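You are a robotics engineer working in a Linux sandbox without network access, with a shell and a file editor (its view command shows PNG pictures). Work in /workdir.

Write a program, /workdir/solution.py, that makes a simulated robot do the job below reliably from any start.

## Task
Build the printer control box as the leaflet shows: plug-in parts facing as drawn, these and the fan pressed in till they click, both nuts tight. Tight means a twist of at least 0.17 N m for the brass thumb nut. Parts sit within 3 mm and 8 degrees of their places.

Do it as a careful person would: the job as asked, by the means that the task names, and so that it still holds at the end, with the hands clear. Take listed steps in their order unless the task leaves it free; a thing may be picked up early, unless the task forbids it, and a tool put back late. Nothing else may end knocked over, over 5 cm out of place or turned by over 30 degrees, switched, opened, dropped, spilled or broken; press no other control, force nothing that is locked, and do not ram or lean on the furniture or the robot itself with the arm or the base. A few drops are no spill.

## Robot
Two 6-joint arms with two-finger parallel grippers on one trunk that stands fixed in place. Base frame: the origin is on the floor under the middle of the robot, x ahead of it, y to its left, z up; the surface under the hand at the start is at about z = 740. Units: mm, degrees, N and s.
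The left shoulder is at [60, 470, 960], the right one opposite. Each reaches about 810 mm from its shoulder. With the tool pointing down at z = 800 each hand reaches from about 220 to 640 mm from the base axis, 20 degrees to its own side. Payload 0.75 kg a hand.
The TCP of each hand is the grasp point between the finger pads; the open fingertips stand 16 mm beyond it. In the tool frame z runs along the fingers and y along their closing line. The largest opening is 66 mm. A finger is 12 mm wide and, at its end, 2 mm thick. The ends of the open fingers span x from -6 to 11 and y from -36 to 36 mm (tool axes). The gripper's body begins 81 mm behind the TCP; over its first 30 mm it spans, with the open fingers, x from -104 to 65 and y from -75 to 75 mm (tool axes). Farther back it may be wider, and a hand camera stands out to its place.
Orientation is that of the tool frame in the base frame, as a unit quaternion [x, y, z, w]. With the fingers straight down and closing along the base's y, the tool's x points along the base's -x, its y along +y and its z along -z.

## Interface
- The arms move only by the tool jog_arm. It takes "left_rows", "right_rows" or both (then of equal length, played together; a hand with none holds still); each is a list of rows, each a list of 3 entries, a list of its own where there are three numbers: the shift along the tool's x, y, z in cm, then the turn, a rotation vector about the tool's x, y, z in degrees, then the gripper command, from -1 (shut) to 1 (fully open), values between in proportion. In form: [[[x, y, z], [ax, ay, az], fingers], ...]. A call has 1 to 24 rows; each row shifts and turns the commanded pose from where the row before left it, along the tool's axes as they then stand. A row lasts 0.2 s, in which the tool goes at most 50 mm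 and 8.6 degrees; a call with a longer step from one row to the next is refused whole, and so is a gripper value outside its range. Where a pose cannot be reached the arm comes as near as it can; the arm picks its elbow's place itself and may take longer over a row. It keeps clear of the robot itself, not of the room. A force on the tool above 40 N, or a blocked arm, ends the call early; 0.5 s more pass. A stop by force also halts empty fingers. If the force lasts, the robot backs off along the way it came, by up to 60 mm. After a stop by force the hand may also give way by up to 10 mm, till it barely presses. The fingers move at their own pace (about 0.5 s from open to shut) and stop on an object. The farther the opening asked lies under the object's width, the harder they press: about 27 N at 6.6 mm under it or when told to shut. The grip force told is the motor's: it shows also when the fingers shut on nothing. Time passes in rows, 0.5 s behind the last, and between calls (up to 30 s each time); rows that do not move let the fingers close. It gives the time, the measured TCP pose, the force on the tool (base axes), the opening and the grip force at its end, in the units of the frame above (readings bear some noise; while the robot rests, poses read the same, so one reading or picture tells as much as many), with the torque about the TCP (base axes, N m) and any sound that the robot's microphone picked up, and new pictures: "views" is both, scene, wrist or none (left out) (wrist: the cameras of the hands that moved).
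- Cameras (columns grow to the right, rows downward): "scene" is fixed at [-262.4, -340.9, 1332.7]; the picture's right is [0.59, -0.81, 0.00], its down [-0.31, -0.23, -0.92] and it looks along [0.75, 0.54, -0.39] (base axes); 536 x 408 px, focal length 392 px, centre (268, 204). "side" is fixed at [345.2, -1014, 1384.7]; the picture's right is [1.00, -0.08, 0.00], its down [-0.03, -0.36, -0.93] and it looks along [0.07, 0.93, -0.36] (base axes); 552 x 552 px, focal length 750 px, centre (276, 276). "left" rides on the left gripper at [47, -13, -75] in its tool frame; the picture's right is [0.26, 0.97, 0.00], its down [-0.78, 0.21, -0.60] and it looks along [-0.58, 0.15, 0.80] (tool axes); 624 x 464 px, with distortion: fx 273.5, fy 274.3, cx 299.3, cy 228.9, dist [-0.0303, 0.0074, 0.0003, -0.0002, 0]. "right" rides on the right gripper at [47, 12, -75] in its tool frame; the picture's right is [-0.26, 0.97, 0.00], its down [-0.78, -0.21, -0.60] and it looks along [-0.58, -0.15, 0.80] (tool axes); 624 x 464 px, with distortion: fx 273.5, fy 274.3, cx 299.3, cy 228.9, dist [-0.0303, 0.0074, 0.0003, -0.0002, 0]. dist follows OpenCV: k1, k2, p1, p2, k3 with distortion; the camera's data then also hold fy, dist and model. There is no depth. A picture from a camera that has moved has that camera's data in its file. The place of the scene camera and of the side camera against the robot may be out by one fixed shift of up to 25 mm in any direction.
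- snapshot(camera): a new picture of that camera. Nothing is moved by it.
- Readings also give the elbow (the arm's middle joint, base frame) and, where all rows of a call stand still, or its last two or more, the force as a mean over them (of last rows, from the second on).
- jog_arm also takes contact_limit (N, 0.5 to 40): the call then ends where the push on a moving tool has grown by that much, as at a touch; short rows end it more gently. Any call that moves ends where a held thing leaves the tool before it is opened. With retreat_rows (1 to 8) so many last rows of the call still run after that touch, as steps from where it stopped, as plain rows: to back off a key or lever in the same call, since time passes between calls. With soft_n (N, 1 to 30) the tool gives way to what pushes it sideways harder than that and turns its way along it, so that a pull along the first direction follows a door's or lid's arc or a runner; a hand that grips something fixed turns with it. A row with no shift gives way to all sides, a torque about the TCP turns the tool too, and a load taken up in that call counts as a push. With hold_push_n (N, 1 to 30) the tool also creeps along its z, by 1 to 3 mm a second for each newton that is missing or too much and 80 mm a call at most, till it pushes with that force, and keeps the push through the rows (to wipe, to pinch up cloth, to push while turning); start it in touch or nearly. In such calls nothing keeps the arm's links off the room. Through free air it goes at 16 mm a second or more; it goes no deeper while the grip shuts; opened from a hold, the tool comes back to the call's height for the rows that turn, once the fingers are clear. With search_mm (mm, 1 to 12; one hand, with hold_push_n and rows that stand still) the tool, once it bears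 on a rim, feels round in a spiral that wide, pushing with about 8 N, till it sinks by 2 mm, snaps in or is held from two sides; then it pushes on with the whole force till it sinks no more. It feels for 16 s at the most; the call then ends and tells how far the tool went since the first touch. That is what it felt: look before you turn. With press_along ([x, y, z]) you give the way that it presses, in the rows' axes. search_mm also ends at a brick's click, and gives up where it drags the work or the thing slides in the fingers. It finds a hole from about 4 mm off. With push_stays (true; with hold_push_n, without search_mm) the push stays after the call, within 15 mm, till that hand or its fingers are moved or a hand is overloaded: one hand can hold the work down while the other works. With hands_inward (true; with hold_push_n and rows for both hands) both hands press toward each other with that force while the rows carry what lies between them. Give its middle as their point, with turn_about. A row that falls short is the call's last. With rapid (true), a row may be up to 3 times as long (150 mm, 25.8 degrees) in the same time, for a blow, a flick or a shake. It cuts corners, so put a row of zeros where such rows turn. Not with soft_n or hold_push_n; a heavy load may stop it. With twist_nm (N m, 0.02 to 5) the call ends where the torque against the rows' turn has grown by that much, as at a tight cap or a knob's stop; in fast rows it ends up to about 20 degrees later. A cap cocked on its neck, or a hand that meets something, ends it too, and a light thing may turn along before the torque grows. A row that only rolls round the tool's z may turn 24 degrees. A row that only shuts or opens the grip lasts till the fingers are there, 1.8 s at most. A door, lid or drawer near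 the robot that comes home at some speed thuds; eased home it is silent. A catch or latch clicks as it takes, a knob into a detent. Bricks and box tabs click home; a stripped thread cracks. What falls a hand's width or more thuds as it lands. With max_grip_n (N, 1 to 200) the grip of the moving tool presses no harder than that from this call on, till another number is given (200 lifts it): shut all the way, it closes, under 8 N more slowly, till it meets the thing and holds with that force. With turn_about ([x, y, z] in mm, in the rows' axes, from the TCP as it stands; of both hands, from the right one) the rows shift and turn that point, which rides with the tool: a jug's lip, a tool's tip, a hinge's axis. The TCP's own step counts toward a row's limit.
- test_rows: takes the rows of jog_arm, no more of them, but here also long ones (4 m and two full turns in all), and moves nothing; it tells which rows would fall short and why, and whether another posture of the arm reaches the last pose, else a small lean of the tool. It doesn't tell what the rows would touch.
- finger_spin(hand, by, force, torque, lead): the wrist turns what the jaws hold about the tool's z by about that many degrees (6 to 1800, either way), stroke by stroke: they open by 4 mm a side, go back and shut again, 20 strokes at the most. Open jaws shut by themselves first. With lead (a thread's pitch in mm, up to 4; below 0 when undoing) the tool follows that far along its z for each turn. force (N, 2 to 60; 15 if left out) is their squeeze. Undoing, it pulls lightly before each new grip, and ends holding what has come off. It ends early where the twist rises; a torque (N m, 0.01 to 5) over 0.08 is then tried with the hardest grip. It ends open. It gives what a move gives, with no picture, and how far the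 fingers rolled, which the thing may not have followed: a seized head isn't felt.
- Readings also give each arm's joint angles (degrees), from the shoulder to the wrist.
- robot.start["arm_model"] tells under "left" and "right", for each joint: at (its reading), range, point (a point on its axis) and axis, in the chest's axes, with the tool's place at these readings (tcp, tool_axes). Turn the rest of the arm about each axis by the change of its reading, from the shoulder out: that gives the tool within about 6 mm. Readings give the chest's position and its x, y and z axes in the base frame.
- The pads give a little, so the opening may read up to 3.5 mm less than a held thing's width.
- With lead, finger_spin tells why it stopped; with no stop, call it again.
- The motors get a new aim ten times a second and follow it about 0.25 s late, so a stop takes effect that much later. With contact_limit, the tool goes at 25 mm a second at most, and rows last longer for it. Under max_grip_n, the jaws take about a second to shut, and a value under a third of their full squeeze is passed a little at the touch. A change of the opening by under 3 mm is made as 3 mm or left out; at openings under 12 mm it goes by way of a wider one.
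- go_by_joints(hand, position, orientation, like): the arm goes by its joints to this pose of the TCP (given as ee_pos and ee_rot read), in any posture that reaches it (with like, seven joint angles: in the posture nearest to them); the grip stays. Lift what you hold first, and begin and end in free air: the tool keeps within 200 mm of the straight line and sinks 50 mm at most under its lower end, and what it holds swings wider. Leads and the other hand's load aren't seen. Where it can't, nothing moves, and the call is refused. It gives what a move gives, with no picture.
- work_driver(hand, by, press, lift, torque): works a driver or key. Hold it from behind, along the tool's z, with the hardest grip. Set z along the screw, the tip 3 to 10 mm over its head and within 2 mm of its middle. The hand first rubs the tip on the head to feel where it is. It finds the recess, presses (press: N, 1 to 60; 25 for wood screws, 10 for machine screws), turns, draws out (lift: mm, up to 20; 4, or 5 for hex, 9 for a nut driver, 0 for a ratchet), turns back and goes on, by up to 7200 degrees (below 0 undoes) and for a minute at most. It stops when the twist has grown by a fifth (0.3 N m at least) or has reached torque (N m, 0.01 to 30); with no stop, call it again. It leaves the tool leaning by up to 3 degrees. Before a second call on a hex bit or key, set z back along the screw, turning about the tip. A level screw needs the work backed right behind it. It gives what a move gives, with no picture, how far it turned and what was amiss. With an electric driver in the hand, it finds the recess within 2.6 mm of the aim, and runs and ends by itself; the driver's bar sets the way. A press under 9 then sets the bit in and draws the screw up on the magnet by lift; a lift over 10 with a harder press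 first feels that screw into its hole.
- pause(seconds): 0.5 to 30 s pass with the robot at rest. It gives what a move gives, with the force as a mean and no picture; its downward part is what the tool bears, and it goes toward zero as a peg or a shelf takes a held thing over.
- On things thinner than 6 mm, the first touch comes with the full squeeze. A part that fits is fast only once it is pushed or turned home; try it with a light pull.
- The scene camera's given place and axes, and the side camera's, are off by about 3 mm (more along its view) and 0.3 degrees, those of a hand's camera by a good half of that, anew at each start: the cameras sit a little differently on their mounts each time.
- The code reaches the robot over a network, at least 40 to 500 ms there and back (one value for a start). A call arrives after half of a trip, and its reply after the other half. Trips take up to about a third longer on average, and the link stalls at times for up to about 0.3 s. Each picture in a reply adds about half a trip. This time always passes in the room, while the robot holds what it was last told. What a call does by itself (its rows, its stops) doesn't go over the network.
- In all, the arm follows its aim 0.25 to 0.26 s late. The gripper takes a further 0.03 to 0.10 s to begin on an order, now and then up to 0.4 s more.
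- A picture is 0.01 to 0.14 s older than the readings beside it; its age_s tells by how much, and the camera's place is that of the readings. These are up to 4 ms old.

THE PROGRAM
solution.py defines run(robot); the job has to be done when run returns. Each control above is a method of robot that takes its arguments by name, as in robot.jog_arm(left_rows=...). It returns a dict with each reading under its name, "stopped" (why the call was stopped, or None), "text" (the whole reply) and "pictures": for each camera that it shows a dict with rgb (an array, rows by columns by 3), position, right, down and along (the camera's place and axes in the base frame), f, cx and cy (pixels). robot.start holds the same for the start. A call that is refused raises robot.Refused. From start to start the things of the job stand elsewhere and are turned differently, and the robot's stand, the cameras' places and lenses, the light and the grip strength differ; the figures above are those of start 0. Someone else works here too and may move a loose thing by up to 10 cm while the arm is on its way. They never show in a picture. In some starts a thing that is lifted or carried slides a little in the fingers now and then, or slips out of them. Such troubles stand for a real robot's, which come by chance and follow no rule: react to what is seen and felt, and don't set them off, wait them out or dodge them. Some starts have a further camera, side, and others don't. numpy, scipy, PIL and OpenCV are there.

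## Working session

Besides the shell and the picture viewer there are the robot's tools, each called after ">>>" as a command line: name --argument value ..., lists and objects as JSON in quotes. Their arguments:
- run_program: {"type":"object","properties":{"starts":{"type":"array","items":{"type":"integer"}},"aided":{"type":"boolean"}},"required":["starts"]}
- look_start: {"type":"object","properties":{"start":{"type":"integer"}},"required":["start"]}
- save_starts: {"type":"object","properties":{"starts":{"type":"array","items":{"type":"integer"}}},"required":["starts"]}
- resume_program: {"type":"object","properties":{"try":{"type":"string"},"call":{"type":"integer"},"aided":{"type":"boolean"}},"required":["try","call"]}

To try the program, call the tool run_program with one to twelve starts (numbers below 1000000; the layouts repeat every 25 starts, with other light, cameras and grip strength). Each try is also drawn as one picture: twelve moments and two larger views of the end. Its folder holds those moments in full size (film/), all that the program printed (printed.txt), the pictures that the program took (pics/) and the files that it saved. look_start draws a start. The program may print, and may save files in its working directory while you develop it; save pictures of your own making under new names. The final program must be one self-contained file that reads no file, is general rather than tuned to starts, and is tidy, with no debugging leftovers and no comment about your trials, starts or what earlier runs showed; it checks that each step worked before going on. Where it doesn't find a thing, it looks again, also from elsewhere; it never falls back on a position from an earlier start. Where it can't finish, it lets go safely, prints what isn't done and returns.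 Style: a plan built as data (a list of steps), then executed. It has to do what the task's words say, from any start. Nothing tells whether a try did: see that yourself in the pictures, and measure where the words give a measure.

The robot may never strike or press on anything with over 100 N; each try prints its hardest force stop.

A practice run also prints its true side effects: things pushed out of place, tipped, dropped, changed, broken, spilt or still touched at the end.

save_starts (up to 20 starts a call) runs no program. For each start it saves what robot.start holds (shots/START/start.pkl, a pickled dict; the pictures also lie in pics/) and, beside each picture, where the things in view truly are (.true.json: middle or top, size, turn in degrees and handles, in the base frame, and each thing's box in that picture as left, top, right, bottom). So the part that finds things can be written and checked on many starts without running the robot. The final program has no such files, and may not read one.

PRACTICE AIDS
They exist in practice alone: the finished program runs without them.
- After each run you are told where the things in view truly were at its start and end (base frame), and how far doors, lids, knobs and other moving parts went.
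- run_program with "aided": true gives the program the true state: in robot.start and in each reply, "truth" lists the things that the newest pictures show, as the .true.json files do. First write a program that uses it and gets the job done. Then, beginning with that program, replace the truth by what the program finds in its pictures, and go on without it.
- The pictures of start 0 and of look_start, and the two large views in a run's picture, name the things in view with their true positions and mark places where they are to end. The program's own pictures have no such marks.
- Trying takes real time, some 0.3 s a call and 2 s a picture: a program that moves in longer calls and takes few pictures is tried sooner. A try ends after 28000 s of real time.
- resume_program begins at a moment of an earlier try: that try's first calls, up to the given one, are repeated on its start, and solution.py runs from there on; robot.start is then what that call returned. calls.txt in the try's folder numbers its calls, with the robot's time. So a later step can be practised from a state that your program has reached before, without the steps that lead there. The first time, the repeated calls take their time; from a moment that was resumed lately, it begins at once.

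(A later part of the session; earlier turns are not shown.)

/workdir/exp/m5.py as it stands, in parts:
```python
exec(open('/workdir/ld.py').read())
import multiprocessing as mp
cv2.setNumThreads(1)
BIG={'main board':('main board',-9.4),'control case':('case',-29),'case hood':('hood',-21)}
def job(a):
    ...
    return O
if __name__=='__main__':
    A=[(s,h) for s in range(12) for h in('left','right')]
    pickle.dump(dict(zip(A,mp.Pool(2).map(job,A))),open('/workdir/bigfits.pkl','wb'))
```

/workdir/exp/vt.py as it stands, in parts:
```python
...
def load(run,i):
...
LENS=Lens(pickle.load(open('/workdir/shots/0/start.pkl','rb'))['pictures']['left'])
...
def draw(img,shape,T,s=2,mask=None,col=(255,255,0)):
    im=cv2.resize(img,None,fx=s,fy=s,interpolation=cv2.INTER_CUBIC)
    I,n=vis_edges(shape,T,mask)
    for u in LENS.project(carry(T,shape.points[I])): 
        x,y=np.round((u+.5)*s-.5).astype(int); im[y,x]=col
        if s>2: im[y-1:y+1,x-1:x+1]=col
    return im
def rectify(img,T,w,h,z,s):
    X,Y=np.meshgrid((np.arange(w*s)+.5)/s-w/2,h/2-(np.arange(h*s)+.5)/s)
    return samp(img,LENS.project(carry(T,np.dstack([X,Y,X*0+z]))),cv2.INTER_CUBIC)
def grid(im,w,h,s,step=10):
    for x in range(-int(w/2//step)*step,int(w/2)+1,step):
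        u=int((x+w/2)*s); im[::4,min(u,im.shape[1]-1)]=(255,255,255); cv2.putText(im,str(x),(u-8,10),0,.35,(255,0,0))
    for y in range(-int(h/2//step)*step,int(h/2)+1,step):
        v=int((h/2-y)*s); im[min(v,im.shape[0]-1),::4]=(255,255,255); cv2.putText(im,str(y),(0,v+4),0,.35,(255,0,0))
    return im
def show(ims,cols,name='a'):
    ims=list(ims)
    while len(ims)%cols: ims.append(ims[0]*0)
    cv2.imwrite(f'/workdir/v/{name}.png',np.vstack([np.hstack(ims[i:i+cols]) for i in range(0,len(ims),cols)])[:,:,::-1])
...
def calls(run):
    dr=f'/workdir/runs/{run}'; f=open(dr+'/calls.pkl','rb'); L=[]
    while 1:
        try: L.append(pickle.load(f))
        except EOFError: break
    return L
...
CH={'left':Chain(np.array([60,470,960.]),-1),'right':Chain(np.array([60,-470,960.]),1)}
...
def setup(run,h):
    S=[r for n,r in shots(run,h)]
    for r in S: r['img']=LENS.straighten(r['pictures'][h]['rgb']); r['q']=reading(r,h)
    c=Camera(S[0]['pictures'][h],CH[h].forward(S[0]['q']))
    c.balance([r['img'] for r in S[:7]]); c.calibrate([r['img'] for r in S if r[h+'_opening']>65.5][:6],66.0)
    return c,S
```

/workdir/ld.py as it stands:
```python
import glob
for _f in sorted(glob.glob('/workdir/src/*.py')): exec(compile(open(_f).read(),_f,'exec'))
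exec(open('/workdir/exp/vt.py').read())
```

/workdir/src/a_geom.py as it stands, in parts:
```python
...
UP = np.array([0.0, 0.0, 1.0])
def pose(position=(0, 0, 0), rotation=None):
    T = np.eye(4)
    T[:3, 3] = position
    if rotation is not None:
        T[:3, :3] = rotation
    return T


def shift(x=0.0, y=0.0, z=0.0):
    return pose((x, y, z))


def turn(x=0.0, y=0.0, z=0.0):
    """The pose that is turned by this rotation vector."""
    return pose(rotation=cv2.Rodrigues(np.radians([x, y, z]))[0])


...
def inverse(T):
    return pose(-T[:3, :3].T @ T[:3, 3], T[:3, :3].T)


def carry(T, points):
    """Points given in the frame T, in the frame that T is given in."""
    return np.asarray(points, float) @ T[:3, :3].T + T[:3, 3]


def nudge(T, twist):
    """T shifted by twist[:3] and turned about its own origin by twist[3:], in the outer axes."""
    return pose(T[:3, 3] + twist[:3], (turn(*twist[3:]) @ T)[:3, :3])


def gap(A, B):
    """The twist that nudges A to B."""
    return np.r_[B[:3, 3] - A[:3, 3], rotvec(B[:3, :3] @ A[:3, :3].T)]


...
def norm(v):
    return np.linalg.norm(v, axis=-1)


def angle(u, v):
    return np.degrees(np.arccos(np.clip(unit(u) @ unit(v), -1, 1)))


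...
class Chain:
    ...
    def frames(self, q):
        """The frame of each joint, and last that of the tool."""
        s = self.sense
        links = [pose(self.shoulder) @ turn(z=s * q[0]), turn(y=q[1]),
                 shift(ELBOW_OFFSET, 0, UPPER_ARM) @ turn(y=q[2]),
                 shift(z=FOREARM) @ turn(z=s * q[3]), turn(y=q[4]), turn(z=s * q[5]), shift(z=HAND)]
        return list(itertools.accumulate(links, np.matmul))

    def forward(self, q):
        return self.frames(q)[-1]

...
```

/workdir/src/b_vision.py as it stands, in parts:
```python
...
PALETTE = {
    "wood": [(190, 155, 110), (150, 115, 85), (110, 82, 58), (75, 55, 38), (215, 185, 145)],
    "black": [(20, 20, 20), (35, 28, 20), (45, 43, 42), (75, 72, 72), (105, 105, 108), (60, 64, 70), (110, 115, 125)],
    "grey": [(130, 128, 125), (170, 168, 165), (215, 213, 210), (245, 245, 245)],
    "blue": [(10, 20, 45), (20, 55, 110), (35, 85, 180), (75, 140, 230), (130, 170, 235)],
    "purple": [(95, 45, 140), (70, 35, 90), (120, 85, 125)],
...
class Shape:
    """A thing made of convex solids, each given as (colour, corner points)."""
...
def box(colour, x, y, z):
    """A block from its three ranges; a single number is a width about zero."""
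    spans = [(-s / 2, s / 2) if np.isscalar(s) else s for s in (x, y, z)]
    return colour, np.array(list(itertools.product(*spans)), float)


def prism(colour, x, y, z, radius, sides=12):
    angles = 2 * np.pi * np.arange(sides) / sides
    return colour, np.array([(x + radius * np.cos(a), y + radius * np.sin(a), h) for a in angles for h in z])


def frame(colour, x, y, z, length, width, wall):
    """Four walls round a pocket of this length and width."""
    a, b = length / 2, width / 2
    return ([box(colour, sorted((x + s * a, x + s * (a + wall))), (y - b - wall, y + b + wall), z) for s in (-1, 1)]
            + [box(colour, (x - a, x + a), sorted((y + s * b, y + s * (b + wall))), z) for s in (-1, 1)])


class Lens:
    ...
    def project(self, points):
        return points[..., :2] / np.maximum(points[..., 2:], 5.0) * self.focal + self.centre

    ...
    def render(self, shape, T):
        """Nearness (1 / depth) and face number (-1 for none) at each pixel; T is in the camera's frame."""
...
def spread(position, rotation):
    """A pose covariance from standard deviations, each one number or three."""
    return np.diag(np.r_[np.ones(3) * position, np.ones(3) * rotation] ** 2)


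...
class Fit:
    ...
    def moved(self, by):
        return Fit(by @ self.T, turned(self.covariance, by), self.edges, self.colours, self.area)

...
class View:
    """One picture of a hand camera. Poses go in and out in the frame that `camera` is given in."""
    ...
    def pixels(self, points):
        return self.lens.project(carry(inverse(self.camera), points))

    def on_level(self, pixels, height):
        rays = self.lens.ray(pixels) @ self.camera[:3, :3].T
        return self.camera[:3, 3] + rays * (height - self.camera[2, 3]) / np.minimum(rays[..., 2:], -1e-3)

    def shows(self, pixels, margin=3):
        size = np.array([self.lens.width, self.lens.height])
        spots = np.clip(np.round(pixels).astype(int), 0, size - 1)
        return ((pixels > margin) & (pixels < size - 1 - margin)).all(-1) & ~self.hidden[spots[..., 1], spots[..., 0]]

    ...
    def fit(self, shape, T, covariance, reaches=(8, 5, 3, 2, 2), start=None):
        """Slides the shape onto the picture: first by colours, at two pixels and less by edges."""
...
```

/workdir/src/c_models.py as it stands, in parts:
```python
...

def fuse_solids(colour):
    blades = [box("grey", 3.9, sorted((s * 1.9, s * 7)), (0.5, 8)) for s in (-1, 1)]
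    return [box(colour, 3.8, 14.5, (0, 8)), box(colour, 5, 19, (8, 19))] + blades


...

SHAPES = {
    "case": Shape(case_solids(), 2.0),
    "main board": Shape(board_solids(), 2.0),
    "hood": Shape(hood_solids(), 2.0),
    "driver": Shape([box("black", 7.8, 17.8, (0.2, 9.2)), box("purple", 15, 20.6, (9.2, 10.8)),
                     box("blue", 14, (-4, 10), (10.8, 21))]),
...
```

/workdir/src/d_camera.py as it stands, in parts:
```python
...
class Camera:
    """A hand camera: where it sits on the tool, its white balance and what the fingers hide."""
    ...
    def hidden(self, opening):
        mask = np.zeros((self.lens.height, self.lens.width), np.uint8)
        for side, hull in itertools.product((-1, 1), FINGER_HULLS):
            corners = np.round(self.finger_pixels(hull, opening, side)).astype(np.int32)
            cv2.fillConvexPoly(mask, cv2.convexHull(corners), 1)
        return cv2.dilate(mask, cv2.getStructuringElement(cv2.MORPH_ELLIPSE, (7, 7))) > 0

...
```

```bash
cd /workdir
cat > exp/m6.py <<'E'
exec(open('/workdir/ld.py').read())
from scipy.optimize import least_squares
B=pickle.load(open('/workdir/bigfits.pkl','rb'))
def torques(ch,q):
    F=ch.frames(q); t=np.zeros(6)
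    for k,p,m in((1,(20,0,190),.8),(2,(0,0,150),.75),(4,(0,0,40),.12),(5,(-15,0,105),.6)):
        P=carry(F[k],p)
        for j in range(k+1):
            ax=F[j][:3,1] if j in(1,2,4) else ch.sense*F[j][:3,2]; t[j]+=np.cross(P-F[j][:3,3],(0,0,-9.81*m))@ax/1000
    return t
def model(ch,q,x,kind):
    q2=q+x[:6]
    if 's' in kind: q2=q2+x[6:12]*torques(ch,q)
    if 'b' in kind: q2=q2+x[12:18]*np.tanh(torques(ch,q)/.03)
    T=ch.forward(q2)
    if 't' in kind: T=T@turn(*x[18:21])
    if 'p' in kind: T=T@pose(x[21:24])
    if 'g' in kind: T=ch.forward(q2+x[24:30]*(q-[30,30,90,0,60,0])/100)
    return T
SD=np.r_[[2]*6,[.1,.1,.2,1,1,3],[.5]*6,[1]*3,[2]*3,[1]*6]
def solve(s,h,kind):
    O=[o for o in B[s,h] if o[4].edges>{'case':.55,'hood':.75,'main board':.6}[o[1]] and not(s==9 and o[1]=='hood')]
    names=sorted({o[1] for o in O}); T0={o[1]:o[2] for o in O}; tilt={o[1]:o[5] for o in O}
    def errs(x):
        E=[]
        for i,k,_,q,f,_ in O:
            g=f.moved(model(CH[h],q,x,kind)); n=names.index(k); E.append((gap(nudge(T0[k],x[30+6*n:36+6*n]),g.T),g.covariance))
        return E
    W=[np.linalg.cholesky(np.linalg.inv(c*4+spread(.5,.2))).T for e,c in errs(np.zeros(48))]
    def res(x): return np.r_[np.concatenate([w@e for w,(e,c) in zip(W,errs(x))]),x[:30]/SD,np.concatenate([x[30+6*n:36+6*n]/([.5,.5,.5,.1,.1,.5] if tilt[k]==0 else 5) for n,k in enumerate(names)])]
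    x=least_squares(res,np.zeros(30+6*len(names)),loss='soft_l1',max_nfev=6).x
    E=np.array([e for e,c in errs(x)]); return x,E,O
if __name__=='__main__':
  for kind in('','s','b','t','p','g','sb'):
    R=[solve(s,h,kind) for s,h in list(B)[:8]]; E=np.concatenate([r[1] for r in R]); X=np.array([r[0][:30] for r in R])
    print(kind,'pos',np.percentile(norm(E[:,:3]),[50,90]),'rot',np.percentile(norm(E[:,3:]),[50,90])); u=X.std(0)>1e-3; print('   mean',X.mean(0)[u],'\n   sd  ',X.std(0)[u])
E
export OMP_NUM_THREADS=1 OPENBLAS_NUM_THREADS=1; time python3 exp/m6.py
```

```text
 pos [2.56 6.89] rot [0.73 3.07]
   mean [-0.11 -0.2   0.27  0.49 -0.11 -1.42] 
   sd   [0.66 0.36 0.54 1.85 1.48 1.98]
s pos [ 5.73 13.71] rot [2.09 3.81]
   mean [ 0.21  0.09 -0.01 -0.37  0.37 -0.81 -0.02 -0.06 -0.14  0.04 -0.  ] 
   sd   [0.51 0.18 0.12 1.34 0.86 1.16 0.06 0.14 0.33 0.14 0.01]
b pos [3.37 6.64] rot [1.02 4.01]
   mean [-0.01 -0.09  0.09  0.36 -0.05 -0.92 -0.08  0.07  0.02  0.05  0.09] 
   sd   [0.6  0.23 0.26 1.9  1.03 2.03 0.19 0.23 0.41 0.09 0.3 ]
t pos [3.26 7.  ] rot [0.73 4.14]
   mean [-0.2  -0.1   0.08  0.58  0.08 -0.71 -0.09 -0.03 -0.88] 
   sd   [0.57 0.24 0.36 1.77 1.15 1.21 0.3  0.3  1.06]
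p pos [2.76 6.73] rot [0.82 3.26]
   mean [-0.07 -0.09  0.02  0.46  0.05 -1.32 -0.05  0.18 -0.18] 
   sd   [0.65 0.28 0.52 1.82 1.45 1.9  0.41 0.19 0.51]
g pos [2.21 6.62] rot [0.87 4.08]
   mean [-0.05 -0.19  0.1   0.38  0.06 -1.34  0.13  0.15 -0.12  0.05 -0.09 -0.02] 
   sd   [0.64 0.32 0.44 1.75 1.16 1.98 0.45 0.31 0.27 0.53 0.19 0.25]
sb pos [ 4.88 13.71] rot [1.68 3.82]
   mean [ 0.16  0.02  0.02 -0.25  0.07 -0.43 -0.03  0.01 -0.02  0.01 -0.    0.02  0.02 -0.07  0.05 -0.  ] 
   sd   [0.59 0.11 0.06 1.56 0.53 1.18 0.04 0.1  0.2  0.05 0.01 0.1  0.05 0.38 0.26 0.17]
real	0m53.672s
user	0m53.333s
sys	0m0.184s
```

```bash
cd /workdir; python3 - <<'E'
s=open('exp/m6.py').read()
s=s.replace("    x=least_squares(res,np.zeros(30+6*len(names)),loss='soft_l1',max_nfev=6).x\n","""    x=np.zeros(30+6*len(names)); use=[i for i in range(len(x)) if i<6 or i>=30 or 'ssssssbbbbbbtttpppgggggg'[i-6] in kind]
    for it in range(3):
        r=res(x); J=np.array([(res(x+np.eye(len(x))[i]*1e-3)-r)/1e-3 for i in use]).T; w=np.ones(len(r))
        for k in range(8): d=-np.linalg.solve(J.T@(J*w[:,None]),J.T@(w*r)); e=(r+J@d)[:6*len(O)].reshape(-1,6); w[:6*len(O)]=np.repeat(1/(1+(e**2).mean(1)/3),6)
        x[use]+=d
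""")
s+="""    if kind=='':
        for x,E,O in R[:3]:
            print(x[:6]); [print(o[0],o[1][:4],o[3].round(0),e.round(1),round(o[4].edges,2),np.sqrt(np.diag(o[4].covariance)).round(1)) for e,o in zip(E,O)]
"""
open('exp/m6.py','w').write(s)
E
export OMP_NUM_THREADS=1 OPENBLAS_NUM_THREADS=1; python3 exp/m6.py | sed 's/  */ /g; s/\[ /[/g; s/\. / /g'
```

```text
 pos [1.55 4.16] rot [0.34 1.26]
 mean [-0.2 -0.18 0.13 0.66 0.1 -1.72] 
 sd [0.64 0.62 0.95 2.01 1.97 2.37]
[0.93 0.53 -0.79 -2.96 1.36 -2.43]
0 main [21 -19 115 -0 84 21.] [0.4 -0.9 1.3 -0.2 -0.5 -0.2] 0.72 [0.7 0.2 1.1 0.5 0.5 0.3]
1 main [8 -7 125 2 74 7.] [-0.5 -0.4 0.9 -0.2 0.1 -0.2] 0.73 [0.5 0.1 0.4 0.3 0.3 0.2]
2 main [3 8 106 5 73 37.] [0.3 0.3 -0.5 -0 -0.3 -0 ] 0.78 [0.2 0.1 0.4 0.3 0.5 0.2]
3 main [5 23 83 -0 74 -25.] [-0.7 1.3 -1 0.2 0.4 -0 ] 0.69 [0.1 0.1 0.4 0.4 0.4 0.1]
4 main [30 32 68 0 80 54.] [-0.6 0.3 -1 -0.5 -0.2 -0 ] 0.7 [0.2 0.4 0.5 0.2 0.3 0.1]
5 main [36 22 87 -0 81 1.] [0.1 0.7 -0.3 0 0.3 0.1] 0.74 [0.1 0.4 0.6 0.2 0.2 0.1]
8 main [60 21 107 -45 48 107.] [-2.2 -3.3 1.7 0.3 0.2 0 ] 0.66 [0.3 1 0.9 0.2 0.3 0.1]
8 case [60 21 107 -45 48 107.] [-2.3 -0.2 1.5 -0.6 -1.1 -0.8] 0.56 [0.1 0.1 0.3 0.3 0.1 0.1]
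10 case [37 19 107 1 35 59.] [2.5 -1.7 -2.3 -0.5 -0 -0.6] 0.61 [0.1 0.2 0.2 0.2 0.2 0.1]
11 case [66 29 100 -50 61 45.] [-0.6 0.4 1 -0 -0.3 -0.1] 0.76 [0.2 0.1 0.3 0.2 0.2 0.1]
12 case [10 29 99 50 60 -135.] [-0.5 0.1 0.1 -0.6 -0.2 0.3] 0.62 [0.1 0.1 0.3 0.1 0.1 0.1]
[0.75 -0.25 0.09 -1.53 -0.12 -3.95]
7 hood [15 22 105 44 49 -106.] [0.5 -0.4 -0.1 -0.2 -0.4 -0.2] 0.91 [0.1 0.1 0.2 0.2 0.1 0.1]
9 hood [37 21 104 -1 36 -59.] [0.7 -0.5 0.1 -0 -0.3 -0 ] 0.96 [0.1 0.1 0.2 0.2 0.1 0.1]
10 hood [9 30 97 50 61 -44.] [-0.7 0.6 0.2 0.1 0 -0 ] 0.92 [0.1 0.1 0.2 0.2 0.1 0.1]
11 hood [64 30 98 -49 60 134.] [0.1 -0.2 -0.5 -0.2 -0.1 0.2] 0.88 [0.1 0.1 0.2 0.2 0.1 0.1]
12 hood [37 10 120 -0 20 150.] [0.2 0.8 0.6 0.1 -0.2 -0 ] 0.94 [0.2 0.1 0.2 0.2 0.3 0.2]
13 hood [53 39 58 0 72 28.] [-0.5 -0.5 0.1 -0.1 -0.1 0.1] 0.84 [0.2 0.3 0.4 0.3 0.3 0.2]
[-0.73 -0.94 1.11 3.28 -1.84 2.81]
3 main [5 24 82 0 75 -25.] [0.3 -2 -0.9 -0.3 -0.1 -0.1] 0.81 [0.3 0.3 0.6 0.2 0.2 0.1]
4 main [30 33 68 -0 80 54.] [0.3 0.2 -2.5 -0.9 1 -0.2] 0.81 [0.2 0.1 0.4 0.4 0.8 0.2]
7 case [43 23 92 -1 41 1.] [-1.6 -0.1 0.9 -0.1 0.2 0.1] 0.83 [0.1 0.1 0.3 0.1 0.2 0.1]
8 case [60 37 79 -39 55 93.] [0.2 -0.6 0.9 0.1 -0.1 -0.1] 0.77 [0.1 0.1 0.2 0.2 0.1 0.1]
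9 main [25 37 80 39 55 57.] [0.2 1.4 -0.3 0.2 -0 0.2] 0.84 [0.3 0.1 0.2 0.2 0.3 0.2]
9 case [25 37 80 39 55 57.] [1.4 -2.7 -7.3 -0.5 0.2 0.1] 0.56 [0.1 0.1 0.3 0.3 0.2 0.2]
10 case [42 36 77 1 47 59.] [2 -1.5 -4.1 0.2 -4.4 0.2] 0.61 [0.1 0.2 0.3 0.3 0.2 0.1]
11 case [65 45 70 -46 66 30.] [0.6 0.5 0.3 0.1 0.1 -0.1] 0.81 [0.1 0.1 0.2 0.1 0.2 0.1]
13 hood [43 24 98 -0 28 -150.] [0.6 -0.4 -1 0.1 0.2 0 ] 0.93 [0.1 0.3 0.4 0.1 0.2 0.1]
s pos [1.08 3.77] rot [0.35 1.29]
 mean [-0.2 -0.3 0.21 0.65 0.09 -1.71 0.01 -0.02 -0.03 0 0.3 ] 
 sd [0.63 1.08 0.63 1.95 1.83 2.4 0.06 0.12 0.68 0.39 1.34]
b pos [1.25 3.88] rot [0.35 1.29]
 mean [-0.2 -0.15 0.12 0.65 0.05 -1.71 -0.01 0.01 -0.04 0.03 0.04] 
 sd [0.63 0.6 0.84 1.98 1.87 2.37 0.04 0.05 0.22 0.06 0.13]
t pos [1.35 4.04] rot [0.34 1.33]
 mean [-0.23 -0.11 0.09 0.67 0.1 -1.42 -0.04 -0.11 -0.35] 
 sd [0.66 0.62 0.96 2.01 1.97 1.86 0.17 0.15 0.47]
p pos [1.18 3.97] rot [0.38 1.25]
 mean [-0.21 -0.03 0.02 0.66 0.12 -1.71 -0.38 0.23 -0.79] 
 sd [0.65 0.4 0.67 2.01 1.76 2.31 0.66 0.39 1.71]
g pos [1 3.96] rot [0.35 1.28]
 mean [-0.23 -0.19 0.11 0.66 0.1 -1.69 0.16 0.06 -0.04 0.04 -0.04 0.09] 
 sd [0.66 0.68 0.88 2 1.68 2.36 0.53 0.46 0.32 0.53 0.32 0.22]
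sb pos [0.93 3.77] rot [0.34 1.32]
 mean [-0.2 -0.27 0.18 0.64 0.08 -1.69 0.01 -0.01 0.02 -0.15 -0.1 -0.02 0.01 -0.04 0.04 0.06] 
 sd [0.63 1.01 0.62 1.94 1.83 2.39 0.06 0.11 0.61 0.54 0.25 0.06 0.04 0.16 0.09 0.13]
```

```bash
cd /workdir
cat > /tmp/t.py <<'E'
exec(open('/workdir/ld.py').read())
B=pickle.load(open('/workdir/bigfits.pkl','rb')); ims=[]
for s,h,ids in((1,'left',[(9,'case'),(10,'case'),(12,'case')]),(0,'left',[(8,'case')]),(3,'right',[(3,'hood'),(4,'hood')])):
    c,S=setup(f'008_start{s}',h)
    for i,k,T0,q,f,_ in B[s,h]:
        if (i,k) in ids:
            T=inverse(c.mount)@f.T; u=LENS.project(T[:3,3]); print(i,k,f.edges,f.colours)
            ims.append(cv2.getRectSubPix(draw(S[i]['img'],SHAPES[k],T,2,col=(255,0,0)),(560,460),tuple(np.round(u*2)+.5)))
show(ims,3)
E
python3 /tmp/t.py
```

```text
9 case 0.5634535551071167 0.4132849872112274
10 case 0.6117194294929504 0.44500571489334106
12 case 0.4758507311344147 0.5820674896240234
8 case 0.5643792152404785 0.6484156847000122
3 hood 0.6471107006072998 0.7259328365325928
```

View /workdir/v/a.png

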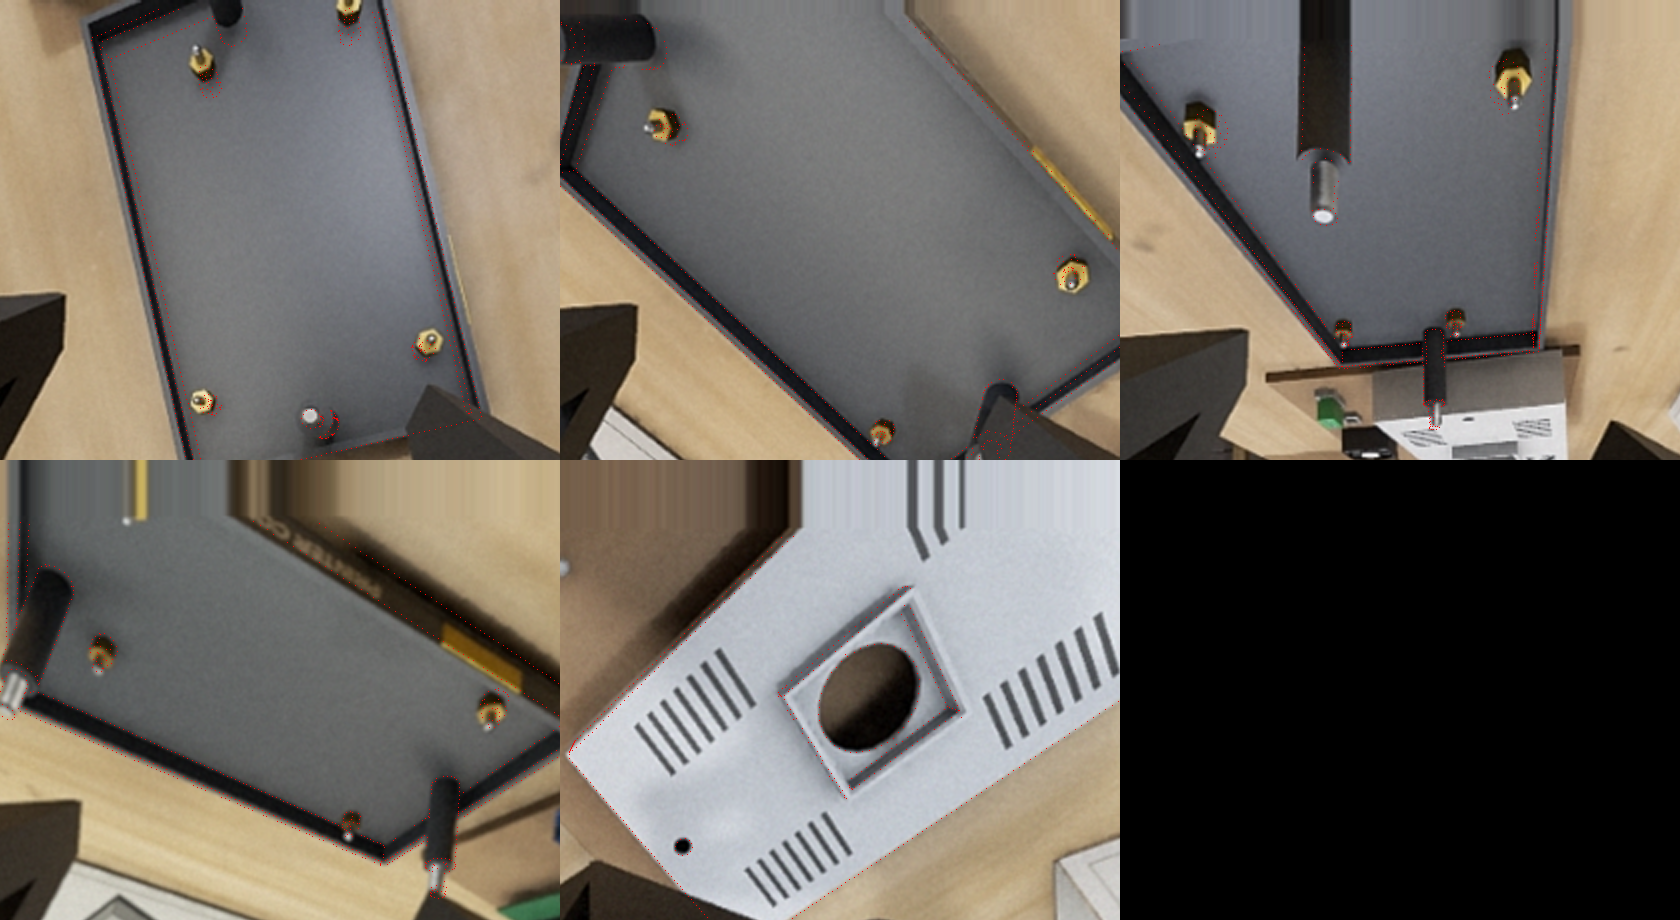

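```bash
cd /workdir; cat > exp/m7.py <<'E'
exec(open('/workdir/exp/m6.py').read().split("if __name__")[0])
OFF={k:solve(*k,'')[0][:6] for k in B}; pickle.dump(OFF,open('/workdir/off008.pkl','wb'))
TR={}
for s in range(12):
    d={}
    for _,_,r,_ in calls(f'008_start{s}')[:45]:
        for t in r.get('truth') or []: d[t['name'],tuple(t['centre'])]=t
    TR[s]=list(d.values())
pickle.dump(TR,open('/workdir/truth0.pkl','wb')); print([len(v) for v in TR.values()])
ims=[]
for h,name in(('left','module board'),('right','hood board')):
    L=[]
    for s in (3,5,9,1,11,2):
        c,S=setup(f'008_start{s}',h); t=[t for t in TR[s] if t['name']==name][0]; T=shift(*t['centre'][:2],740)@turn(z=t['yaw'])
        for r in S[1:7]:
            im=r['img']*c.gain; im[c.hidden(r[h+'_opening'])]=np.nan; im[[0,-1]]=np.nan; im[:,[0,-1]]=np.nan
            L.append(rectify(im.astype(np.float32),inverse(CH[h].forward(r['q']+OFF[s,h])@c.mount)@T,270,220,14,3))
    print(t); ims.append(grid(np.clip(np.nanmedian(L,0),0,255).astype(np.uint8),270,220,3,20))
show(ims,2)
E
python3 exp/m7.py 2>&1 | grep -v Warn
```

```text
  print(t); ims.append(grid(np.clip(np.nanmedian(L,0),0,255).astype(np.uint8),270,220,3,20))
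  print(t); ims.append(grid(np.clip(np.nanmedian(L,0),0,255).astype(np.uint8),270,220,3,20))
[17, 20, 18, 18, 20, 19, 19, 18, 20, 18, 18, 20]
{'name': 'module board', 'centre': [512.0, 330.0, 748.0], 'size': [250.0, 200.0, 16.0], 'yaw': -87.0, 'tilt': 0, 'foot_top_z': [740.0, 756.0]}
{'name': 'hood board', 'centre': [553.0, -197.0, 747.0], 'size': [250.0, 200.0, 14.0], 'yaw': -97.0, 'tilt': 0, 'foot_top_z': [740.0, 754.0]}
```

View /workdir/v/a.png

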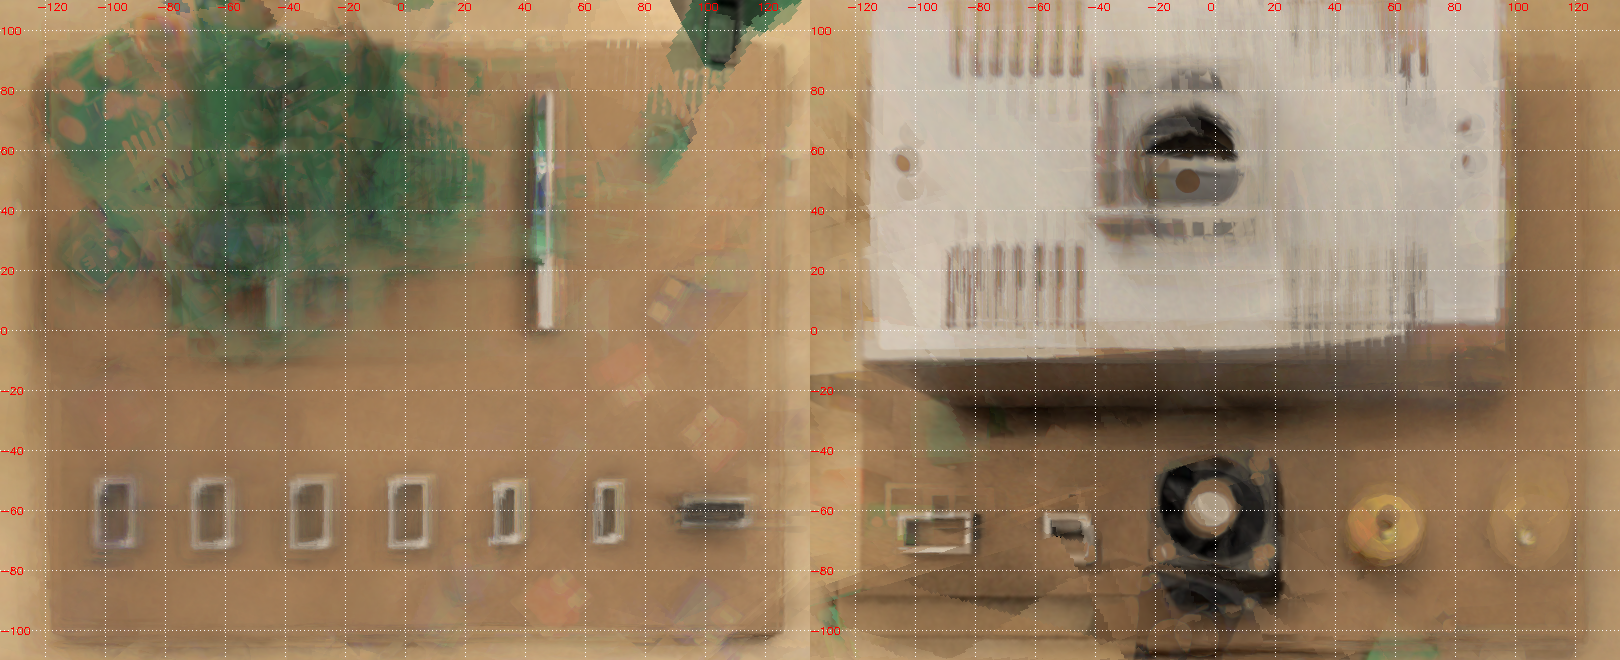

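```bash
cd /workdir; python3 - <<'E'
s=open('src/c_models.py').read()
s=s.replace('''def fuse_solids''','''def module_board_solids():
    solids = [box("fibre", 250, 200, (0, 8))] + [box("grey", (x - 2, x + 2), (0, 80), (8, 16)) for x in (-45, 45)]
    for k, pocket in enumerate([(9.5, 19.5)] * 4 + [(5, 16.5)] * 2 + [(19.5, 6)]):
        solids += frame("grey", 33.5 * k - 99, -61, (8, 14), *pocket, 2)
    return solids


def hood_board_solids():
    return ([box("fibre", 250, 200, (0, 8))] + [prism("grey", x, -66, (8, 14), 2.5, 6) for x in (58, 104)]
            + frame("grey", -95, -66, (8, 14), 20.5, 9.5, 2) + frame("grey", -51, -66, (8, 14), 11.5, 9.5, 2))


def fuse_solids''').replace('''SHAPES = {
''','''SHAPES = {
    "module board": Shape(module_board_solids(), 3.0),
    "hood board": Shape(hood_board_solids(), 3.0),
''')
open('src/c_models.py','w').write(s)
s=open('src/b_vision.py').read()
s=s.replace('''    "black": [''','''    "fibre": [(165, 120, 85), (130, 92, 64)],
    "black": [''')
open('src/b_vision.py','w').write(s)
E
cat >> exp/vt.py <<'E'
KIND={'motor driver':'driver','radio module':'radio','red blade fuse':'red fuse','blue blade fuse':'blue fuse','green terminal plug':'green plug','orange terminal plug':'orange plug','brass thumb nut':'nut','case fan':'fan','main board':'main board','control case':'case','case hood':'hood','module board':'module board','hood board':'hood board'}
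def mid(sh): return (sh.corners.min(0)+sh.corners.max(0))/2
E
cat > exp/m8.py <<'E'
# world poses of all things in run 008 (truth-guided), for labelling
exec(open('/workdir/ld.py').read())
import multiprocessing as mp
cv2.setNumThreads(1)
OFF=pickle.load(open('/workdir/off008.pkl','rb'))
RESTS=[np.eye(4),turn(y=90),turn(y=-90),turn(x=90),turn(x=-90),turn(y=180)]
def job(a):
    run,s,h=a; c,S=setup(f'008_start{s}',h); out=[]
    if run!='008':
        S=[]
        for i in {'005':range(7,35),'006':range(6,31)}[run]:
            d=load(f'{run}_start{s}',i); S.append(d)
    for i,r in enumerate(S):
        v=View(LENS,r['img']*c.gain,CH[h].forward(r['q']+OFF[s,h])@c.mount,c.hidden(r[h+'_opening'])); F=[]
        for t in r['truth']:
            k=KIND[t['name']]; sh=SHAPES[k]; T0=pose(t['centre'])@turn(z=t['yaw'])@pose(-mid(sh))
            if t['size'][0]>100: f=v.fit(sh,T0,spread(1.5,(.3+t['tilt'],.3+t['tilt'],.5)),(2,2,2)); F.append((k,f,f.edges>.45)); continue
            if not v.shows(v.pixels(t['centre'])) or norm(t['centre']-v.camera[:3,3])>290: continue
            H=[v.fit(sh,pose(t['centre'])@turn(z=y)@R@pose(-mid(sh)),spread(1.5,8),(4,3,2)) for R in RESTS if abs(angle(R[:3,2],UP)-t['tilt'])<50 for y in range(0,360,30)]
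            f=max(H,key=lambda f:f.merit); f=v.fit(sh,f.T,spread(1.5,10),(3,2,2,2)); F.append((k,f,f.edges>.55 and abs(angle(f.T[:3,2],UP)-t['tilt'])<10))
        N=[LENS.render(SHAPES[k],inverse(v.camera)@f.T) for k,f,ok in F]
        if not N: continue
        top=np.argmax([n for n,_ in N],0); lab=np.full((464,624),-1); own=lab.copy()
        P=v.on_level(np.dstack(np.meshgrid(np.arange(624),np.arange(464))),740)
        lab[(P[...,0]>270)&(P[...,0]<630)&(P[...,1]>-350)&(P[...,1]<500)]=0
        for t in r['truth']:
            if t['size'][0]<100: lab[norm(P[...,:2]-t['centre'][:2])<32]=-2
        for j,((k,f,ok),(n,fa)) in enumerate(zip(F,N)):
            m=(top==j)&(fa>=0); l=SHAPES[k].colours[fa] if ok else fa*0-1
            if 'board' in k and k!='main board': l=np.where(lab==-2,-1,l)
            lab[m]=l[m]; own[m]=list(SHAPES).index(k)
        lab[v.hidden]=-1; L=lab.astype(np.float32); K=np.ones((3,3)); good=(cv2.erode(L,K)==cv2.dilate(L,K))&(lab>=0)
        for key in np.unique((lab*100+own+1)[good]):
            px=v.image[good&(lab*100+own+1==key)]; out.append((s,h,list(PALETTE)[key//100],(['bench']+list(SHAPES))[key%100],px[np.random.permutation(len(px))[:300]]))
    return out
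if __name__=='__main__':
    A=[('008',s,h) for s in range(12) for h in('left','right')]+[(r,s,h) for s in(1,6) for r,h in(('005','left'),('006','right'))]
    R=sum(mp.Pool(2).map(job,A,1),[]); pickle.dump(R,open('/workdir/colours.pkl','wb'))
E
export OMP_NUM_THREADS=1 OPENBLAS_NUM_THREADS=1; time python3 exp/m8.py
cat > /tmp/t.py <<'E'
exec(open('/workdir/ld.py').read())
R=pickle.load(open('/workdir/colours.pkl','rb')); ims=[]
for key in sorted({r[2:4] for r in R}):
    px=np.concatenate([r[4] for r in R if r[2:4]==key]); n=len(px)
    if n<300: continue
    px=px[np.random.randint(n,size=2400)]; px=px[np.argsort(px.sum(1))].reshape(80,30,3); px=np.array([p[np.argsort((p[:,0]+20)/(p[:,2]+20))] for p in px]).transpose(1,0,2)
    im=cv2.resize(np.clip(px,0,255).astype(np.uint8),(240,60),interpolation=0); im=np.vstack([np.zeros((16,240,3),np.uint8),im]); cv2.putText(im,f'{key[0]}/{key[1]} {n}',(2,12),0,.42,(255,255,255)); ims.append(im)
show(ims,5)
E
python3 /tmp/t.py
```

```text
multiprocessing.pool.RemoteTraceback: 
"""
Traceback (most recent call last):
  File "/workdir/exp/m8.py", line 16, in job
    k=KIND[t['name']]; sh=SHAPES[k]; T0=pose(t['centre'])@turn(z=t['yaw'])@pose(-mid(sh))
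      ~~~~^^^^^^^^^^^
KeyError: 'yellow t-shirt'
"""

The above exception was the direct cause of the following exception:

Traceback (most recent call last):
  File "/workdir/exp/m8.py", line 38, in <module>
    R=sum(mp.Pool(2).map(job,A,1),[]); pickle.dump(R,open('/workdir/colours.pkl','wb'))
          ~~~~~~~~~~~~~~^^^^^^^^^
KeyError: 'yellow t-shirt'

real	1m6.580s
user	1m52.554s
sys	0m0.884s
Traceback (most recent call last):
  File "/tmp/t.py", line 2, in <module>
    R=pickle.load(open('/workdir/colours.pkl','rb')); ims=[]
                  ~~~~^^^^^^^^^^^^^^^^^^^^^^^^^^^^^
FileNotFoundError: [Errno 2] No such file or directory: '/workdir/colours.pkl'
```

View /workdir/v/a.png

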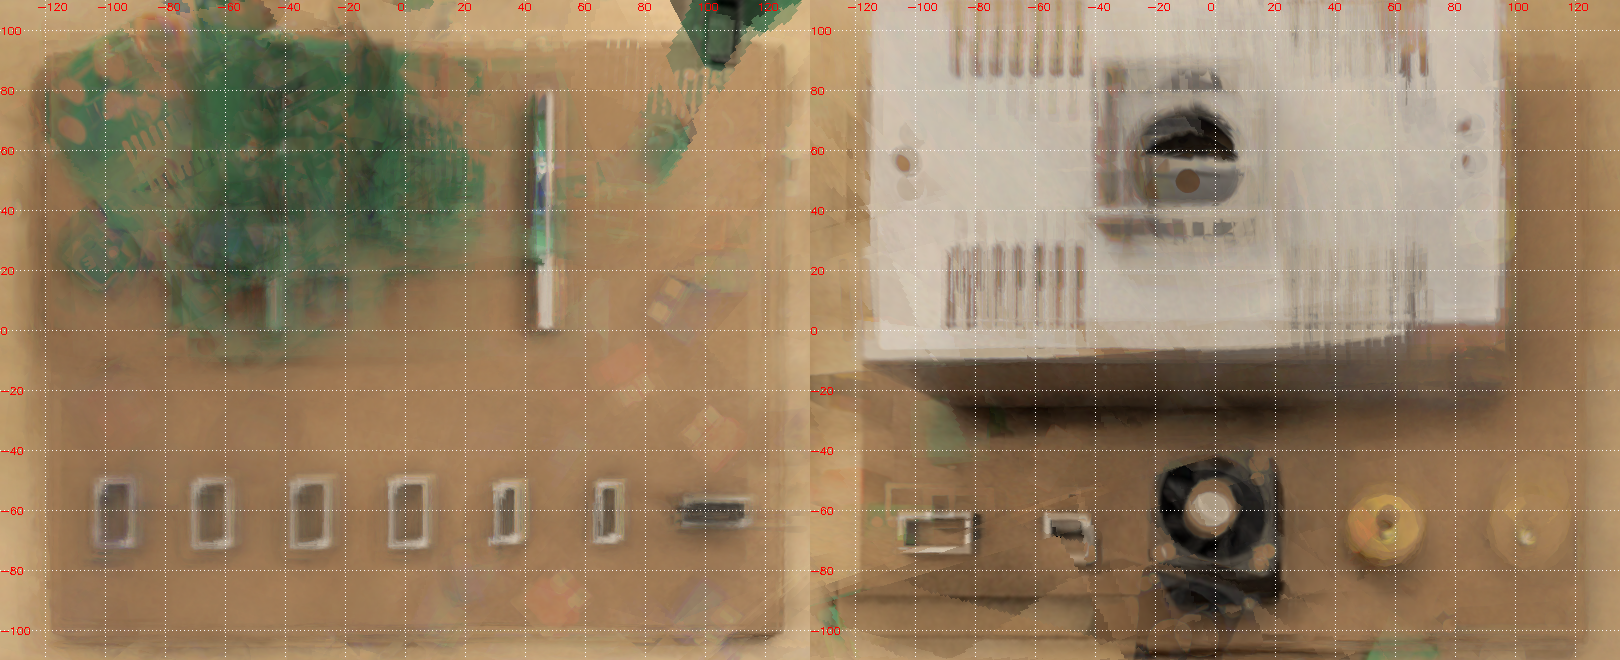

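```bash
cd /workdir; sed -i "s/            k=KIND\[t\['name'\]\]; sh/            if t['name'] not in KIND: continue\n            k=KIND[t['name']]; sh/" exp/m8.py
python3 - <<'E'
import pickle
A=pickle.load(open('/workdir/truth0.pkl','rb'))
for s in A:
    print(s,[t['centre'][:2] for t in A[s] if t['name']=='control case'],[(t['name'],t['centre'],t['size'],t['yaw'],t['tilt']) for t in A[s] if t['name'].split()[-1] not in('board','case','hood','driver','fuse','plug','module','fan','nut')])
E
export OMP_NUM_THREADS=1 OPENBLAS_NUM_THREADS=1; time python3 exp/m8.py && python3 /tmp/t.py
```

```text
0 [[458.0, 160.0]] []Traceback (most recent call last):
  File "<stdin>", line 4, in <module>
KeyError: 'size'
multiprocessing.pool.RemoteTraceback: 
"""
Traceback (most recent call last):
  File "/workdir/exp/m8.py", line 28, in job
    if t['size'][0]<100: lab[norm(P[...,:2]-t['centre'][:2])<32]=-2
       ~^^^^^^^^
KeyError: 'size'
"""

The above exception was the direct cause of the following exception:

Traceback (most recent call last):
  File "/workdir/exp/m8.py", line 39, in <module>
    R=sum(mp.Pool(2).map(job,A,1),[]); pickle.dump(R,open('/workdir/colours.pkl','wb'))
          ~~~~~~~~~~~~~~^^^^^^^^^
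KeyError: 'size'

real	1m6.431s
user	2m6.980s
sys	0m0.613s
```

```bash
cd /workdir; sed -i "s/if t\['size'\]\[0\]<100: lab/if t['name'] in KIND and t['size'][0]<100: lab/" exp/m8.py
python3 - <<'E'
import pickle
A=pickle.load(open('/workdir/truth0.pkl','rb'))
for s in A:
    print(s,[t['centre'][:2] for t in A[s] if t['name']=='control case'],[(t['name'],t['centre'],t.get('size'),t.get('yaw')) for t in A[s] if t['name'].split()[-1] not in('board','case','hood','driver','fuse','plug','module','fan','nut')])
E
export OMP_NUM_THREADS=1 OPENBLAS_NUM_THREADS=1; time python3 exp/m8.py && python3 /tmp/t.py
```

```text
0 [[458.0, 160.0]] []
1 [[508.0, 60.0]] [('yellow t-shirt', [779.0, 576.0, 775.0], None, None), ('control box leaflet', [756.0, 8.0, 873.0], [420.0, 193.0, 265.0], -87.0), ('blue shorts', [789.0, -472.0, 772.0], None, None)]
2 [[558.0, 60.0]] [('yellow t-shirt', [829.0, 576.0, 775.0], None, None)]
3 [[558.0, 60.0]] [('yellow t-shirt', [829.0, 576.0, 775.0], None, None)]
4 [[458.0, 110.0]] [('yellow t-shirt', [729.0, 627.0, 775.0], None, None), ('control box leaflet', [752.0, 192.0, 873.0], [420.0, 193.0, 265.0], -83.0), ('blue shorts', [739.0, -422.0, 772.0], None, None)]
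5 [[558.0, 60.0]] [('yellow t-shirt', [829.0, 576.0, 775.0], None, None), ('control box leaflet', [822.0, -45.0, 873.0], [420.0, 193.0, 265.0], -80.0)]
6 [[558.0, 110.0]] [('control box leaflet', [840.0, 115.0, 873.0], [420.0, 193.0, 265.0], -89.0), ('blue shorts', [839.0, -422.0, 772.0], None, None)]
7 [[508.0, 60.0]] [('yellow t-shirt', [779.0, 576.0, 775.0], None, None)]
8 [[508.0, 60.0]] [('yellow t-shirt', [779.0, 577.0, 775.0], None, None), ('control box leaflet', [819.0, 98.0, 873.0], [420.0, 193.0, 265.0], -73.0), ('blue shorts', [789.0, -472.0, 772.0], None, None)]
9 [[508.0, 110.0]] [('yellow t-shirt', [779.0, 627.0, 775.0], None, None)]
10 [[458.0, 60.0]] [('yellow t-shirt', [729.0, 576.0, 775.0], None, None)]
11 [[558.0, 60.0]] [('yellow t-shirt', [829.0, 576.0, 775.0], None, None), ('control box leaflet', [809.0, 119.0, 873.0], [420.0, 193.0, 265.0], -96.0), ('blue shorts', [839.0, -472.0, 772.0], None, None)]
real	2m31.095s
user	4m55.589s
sys	0m0.878s
```

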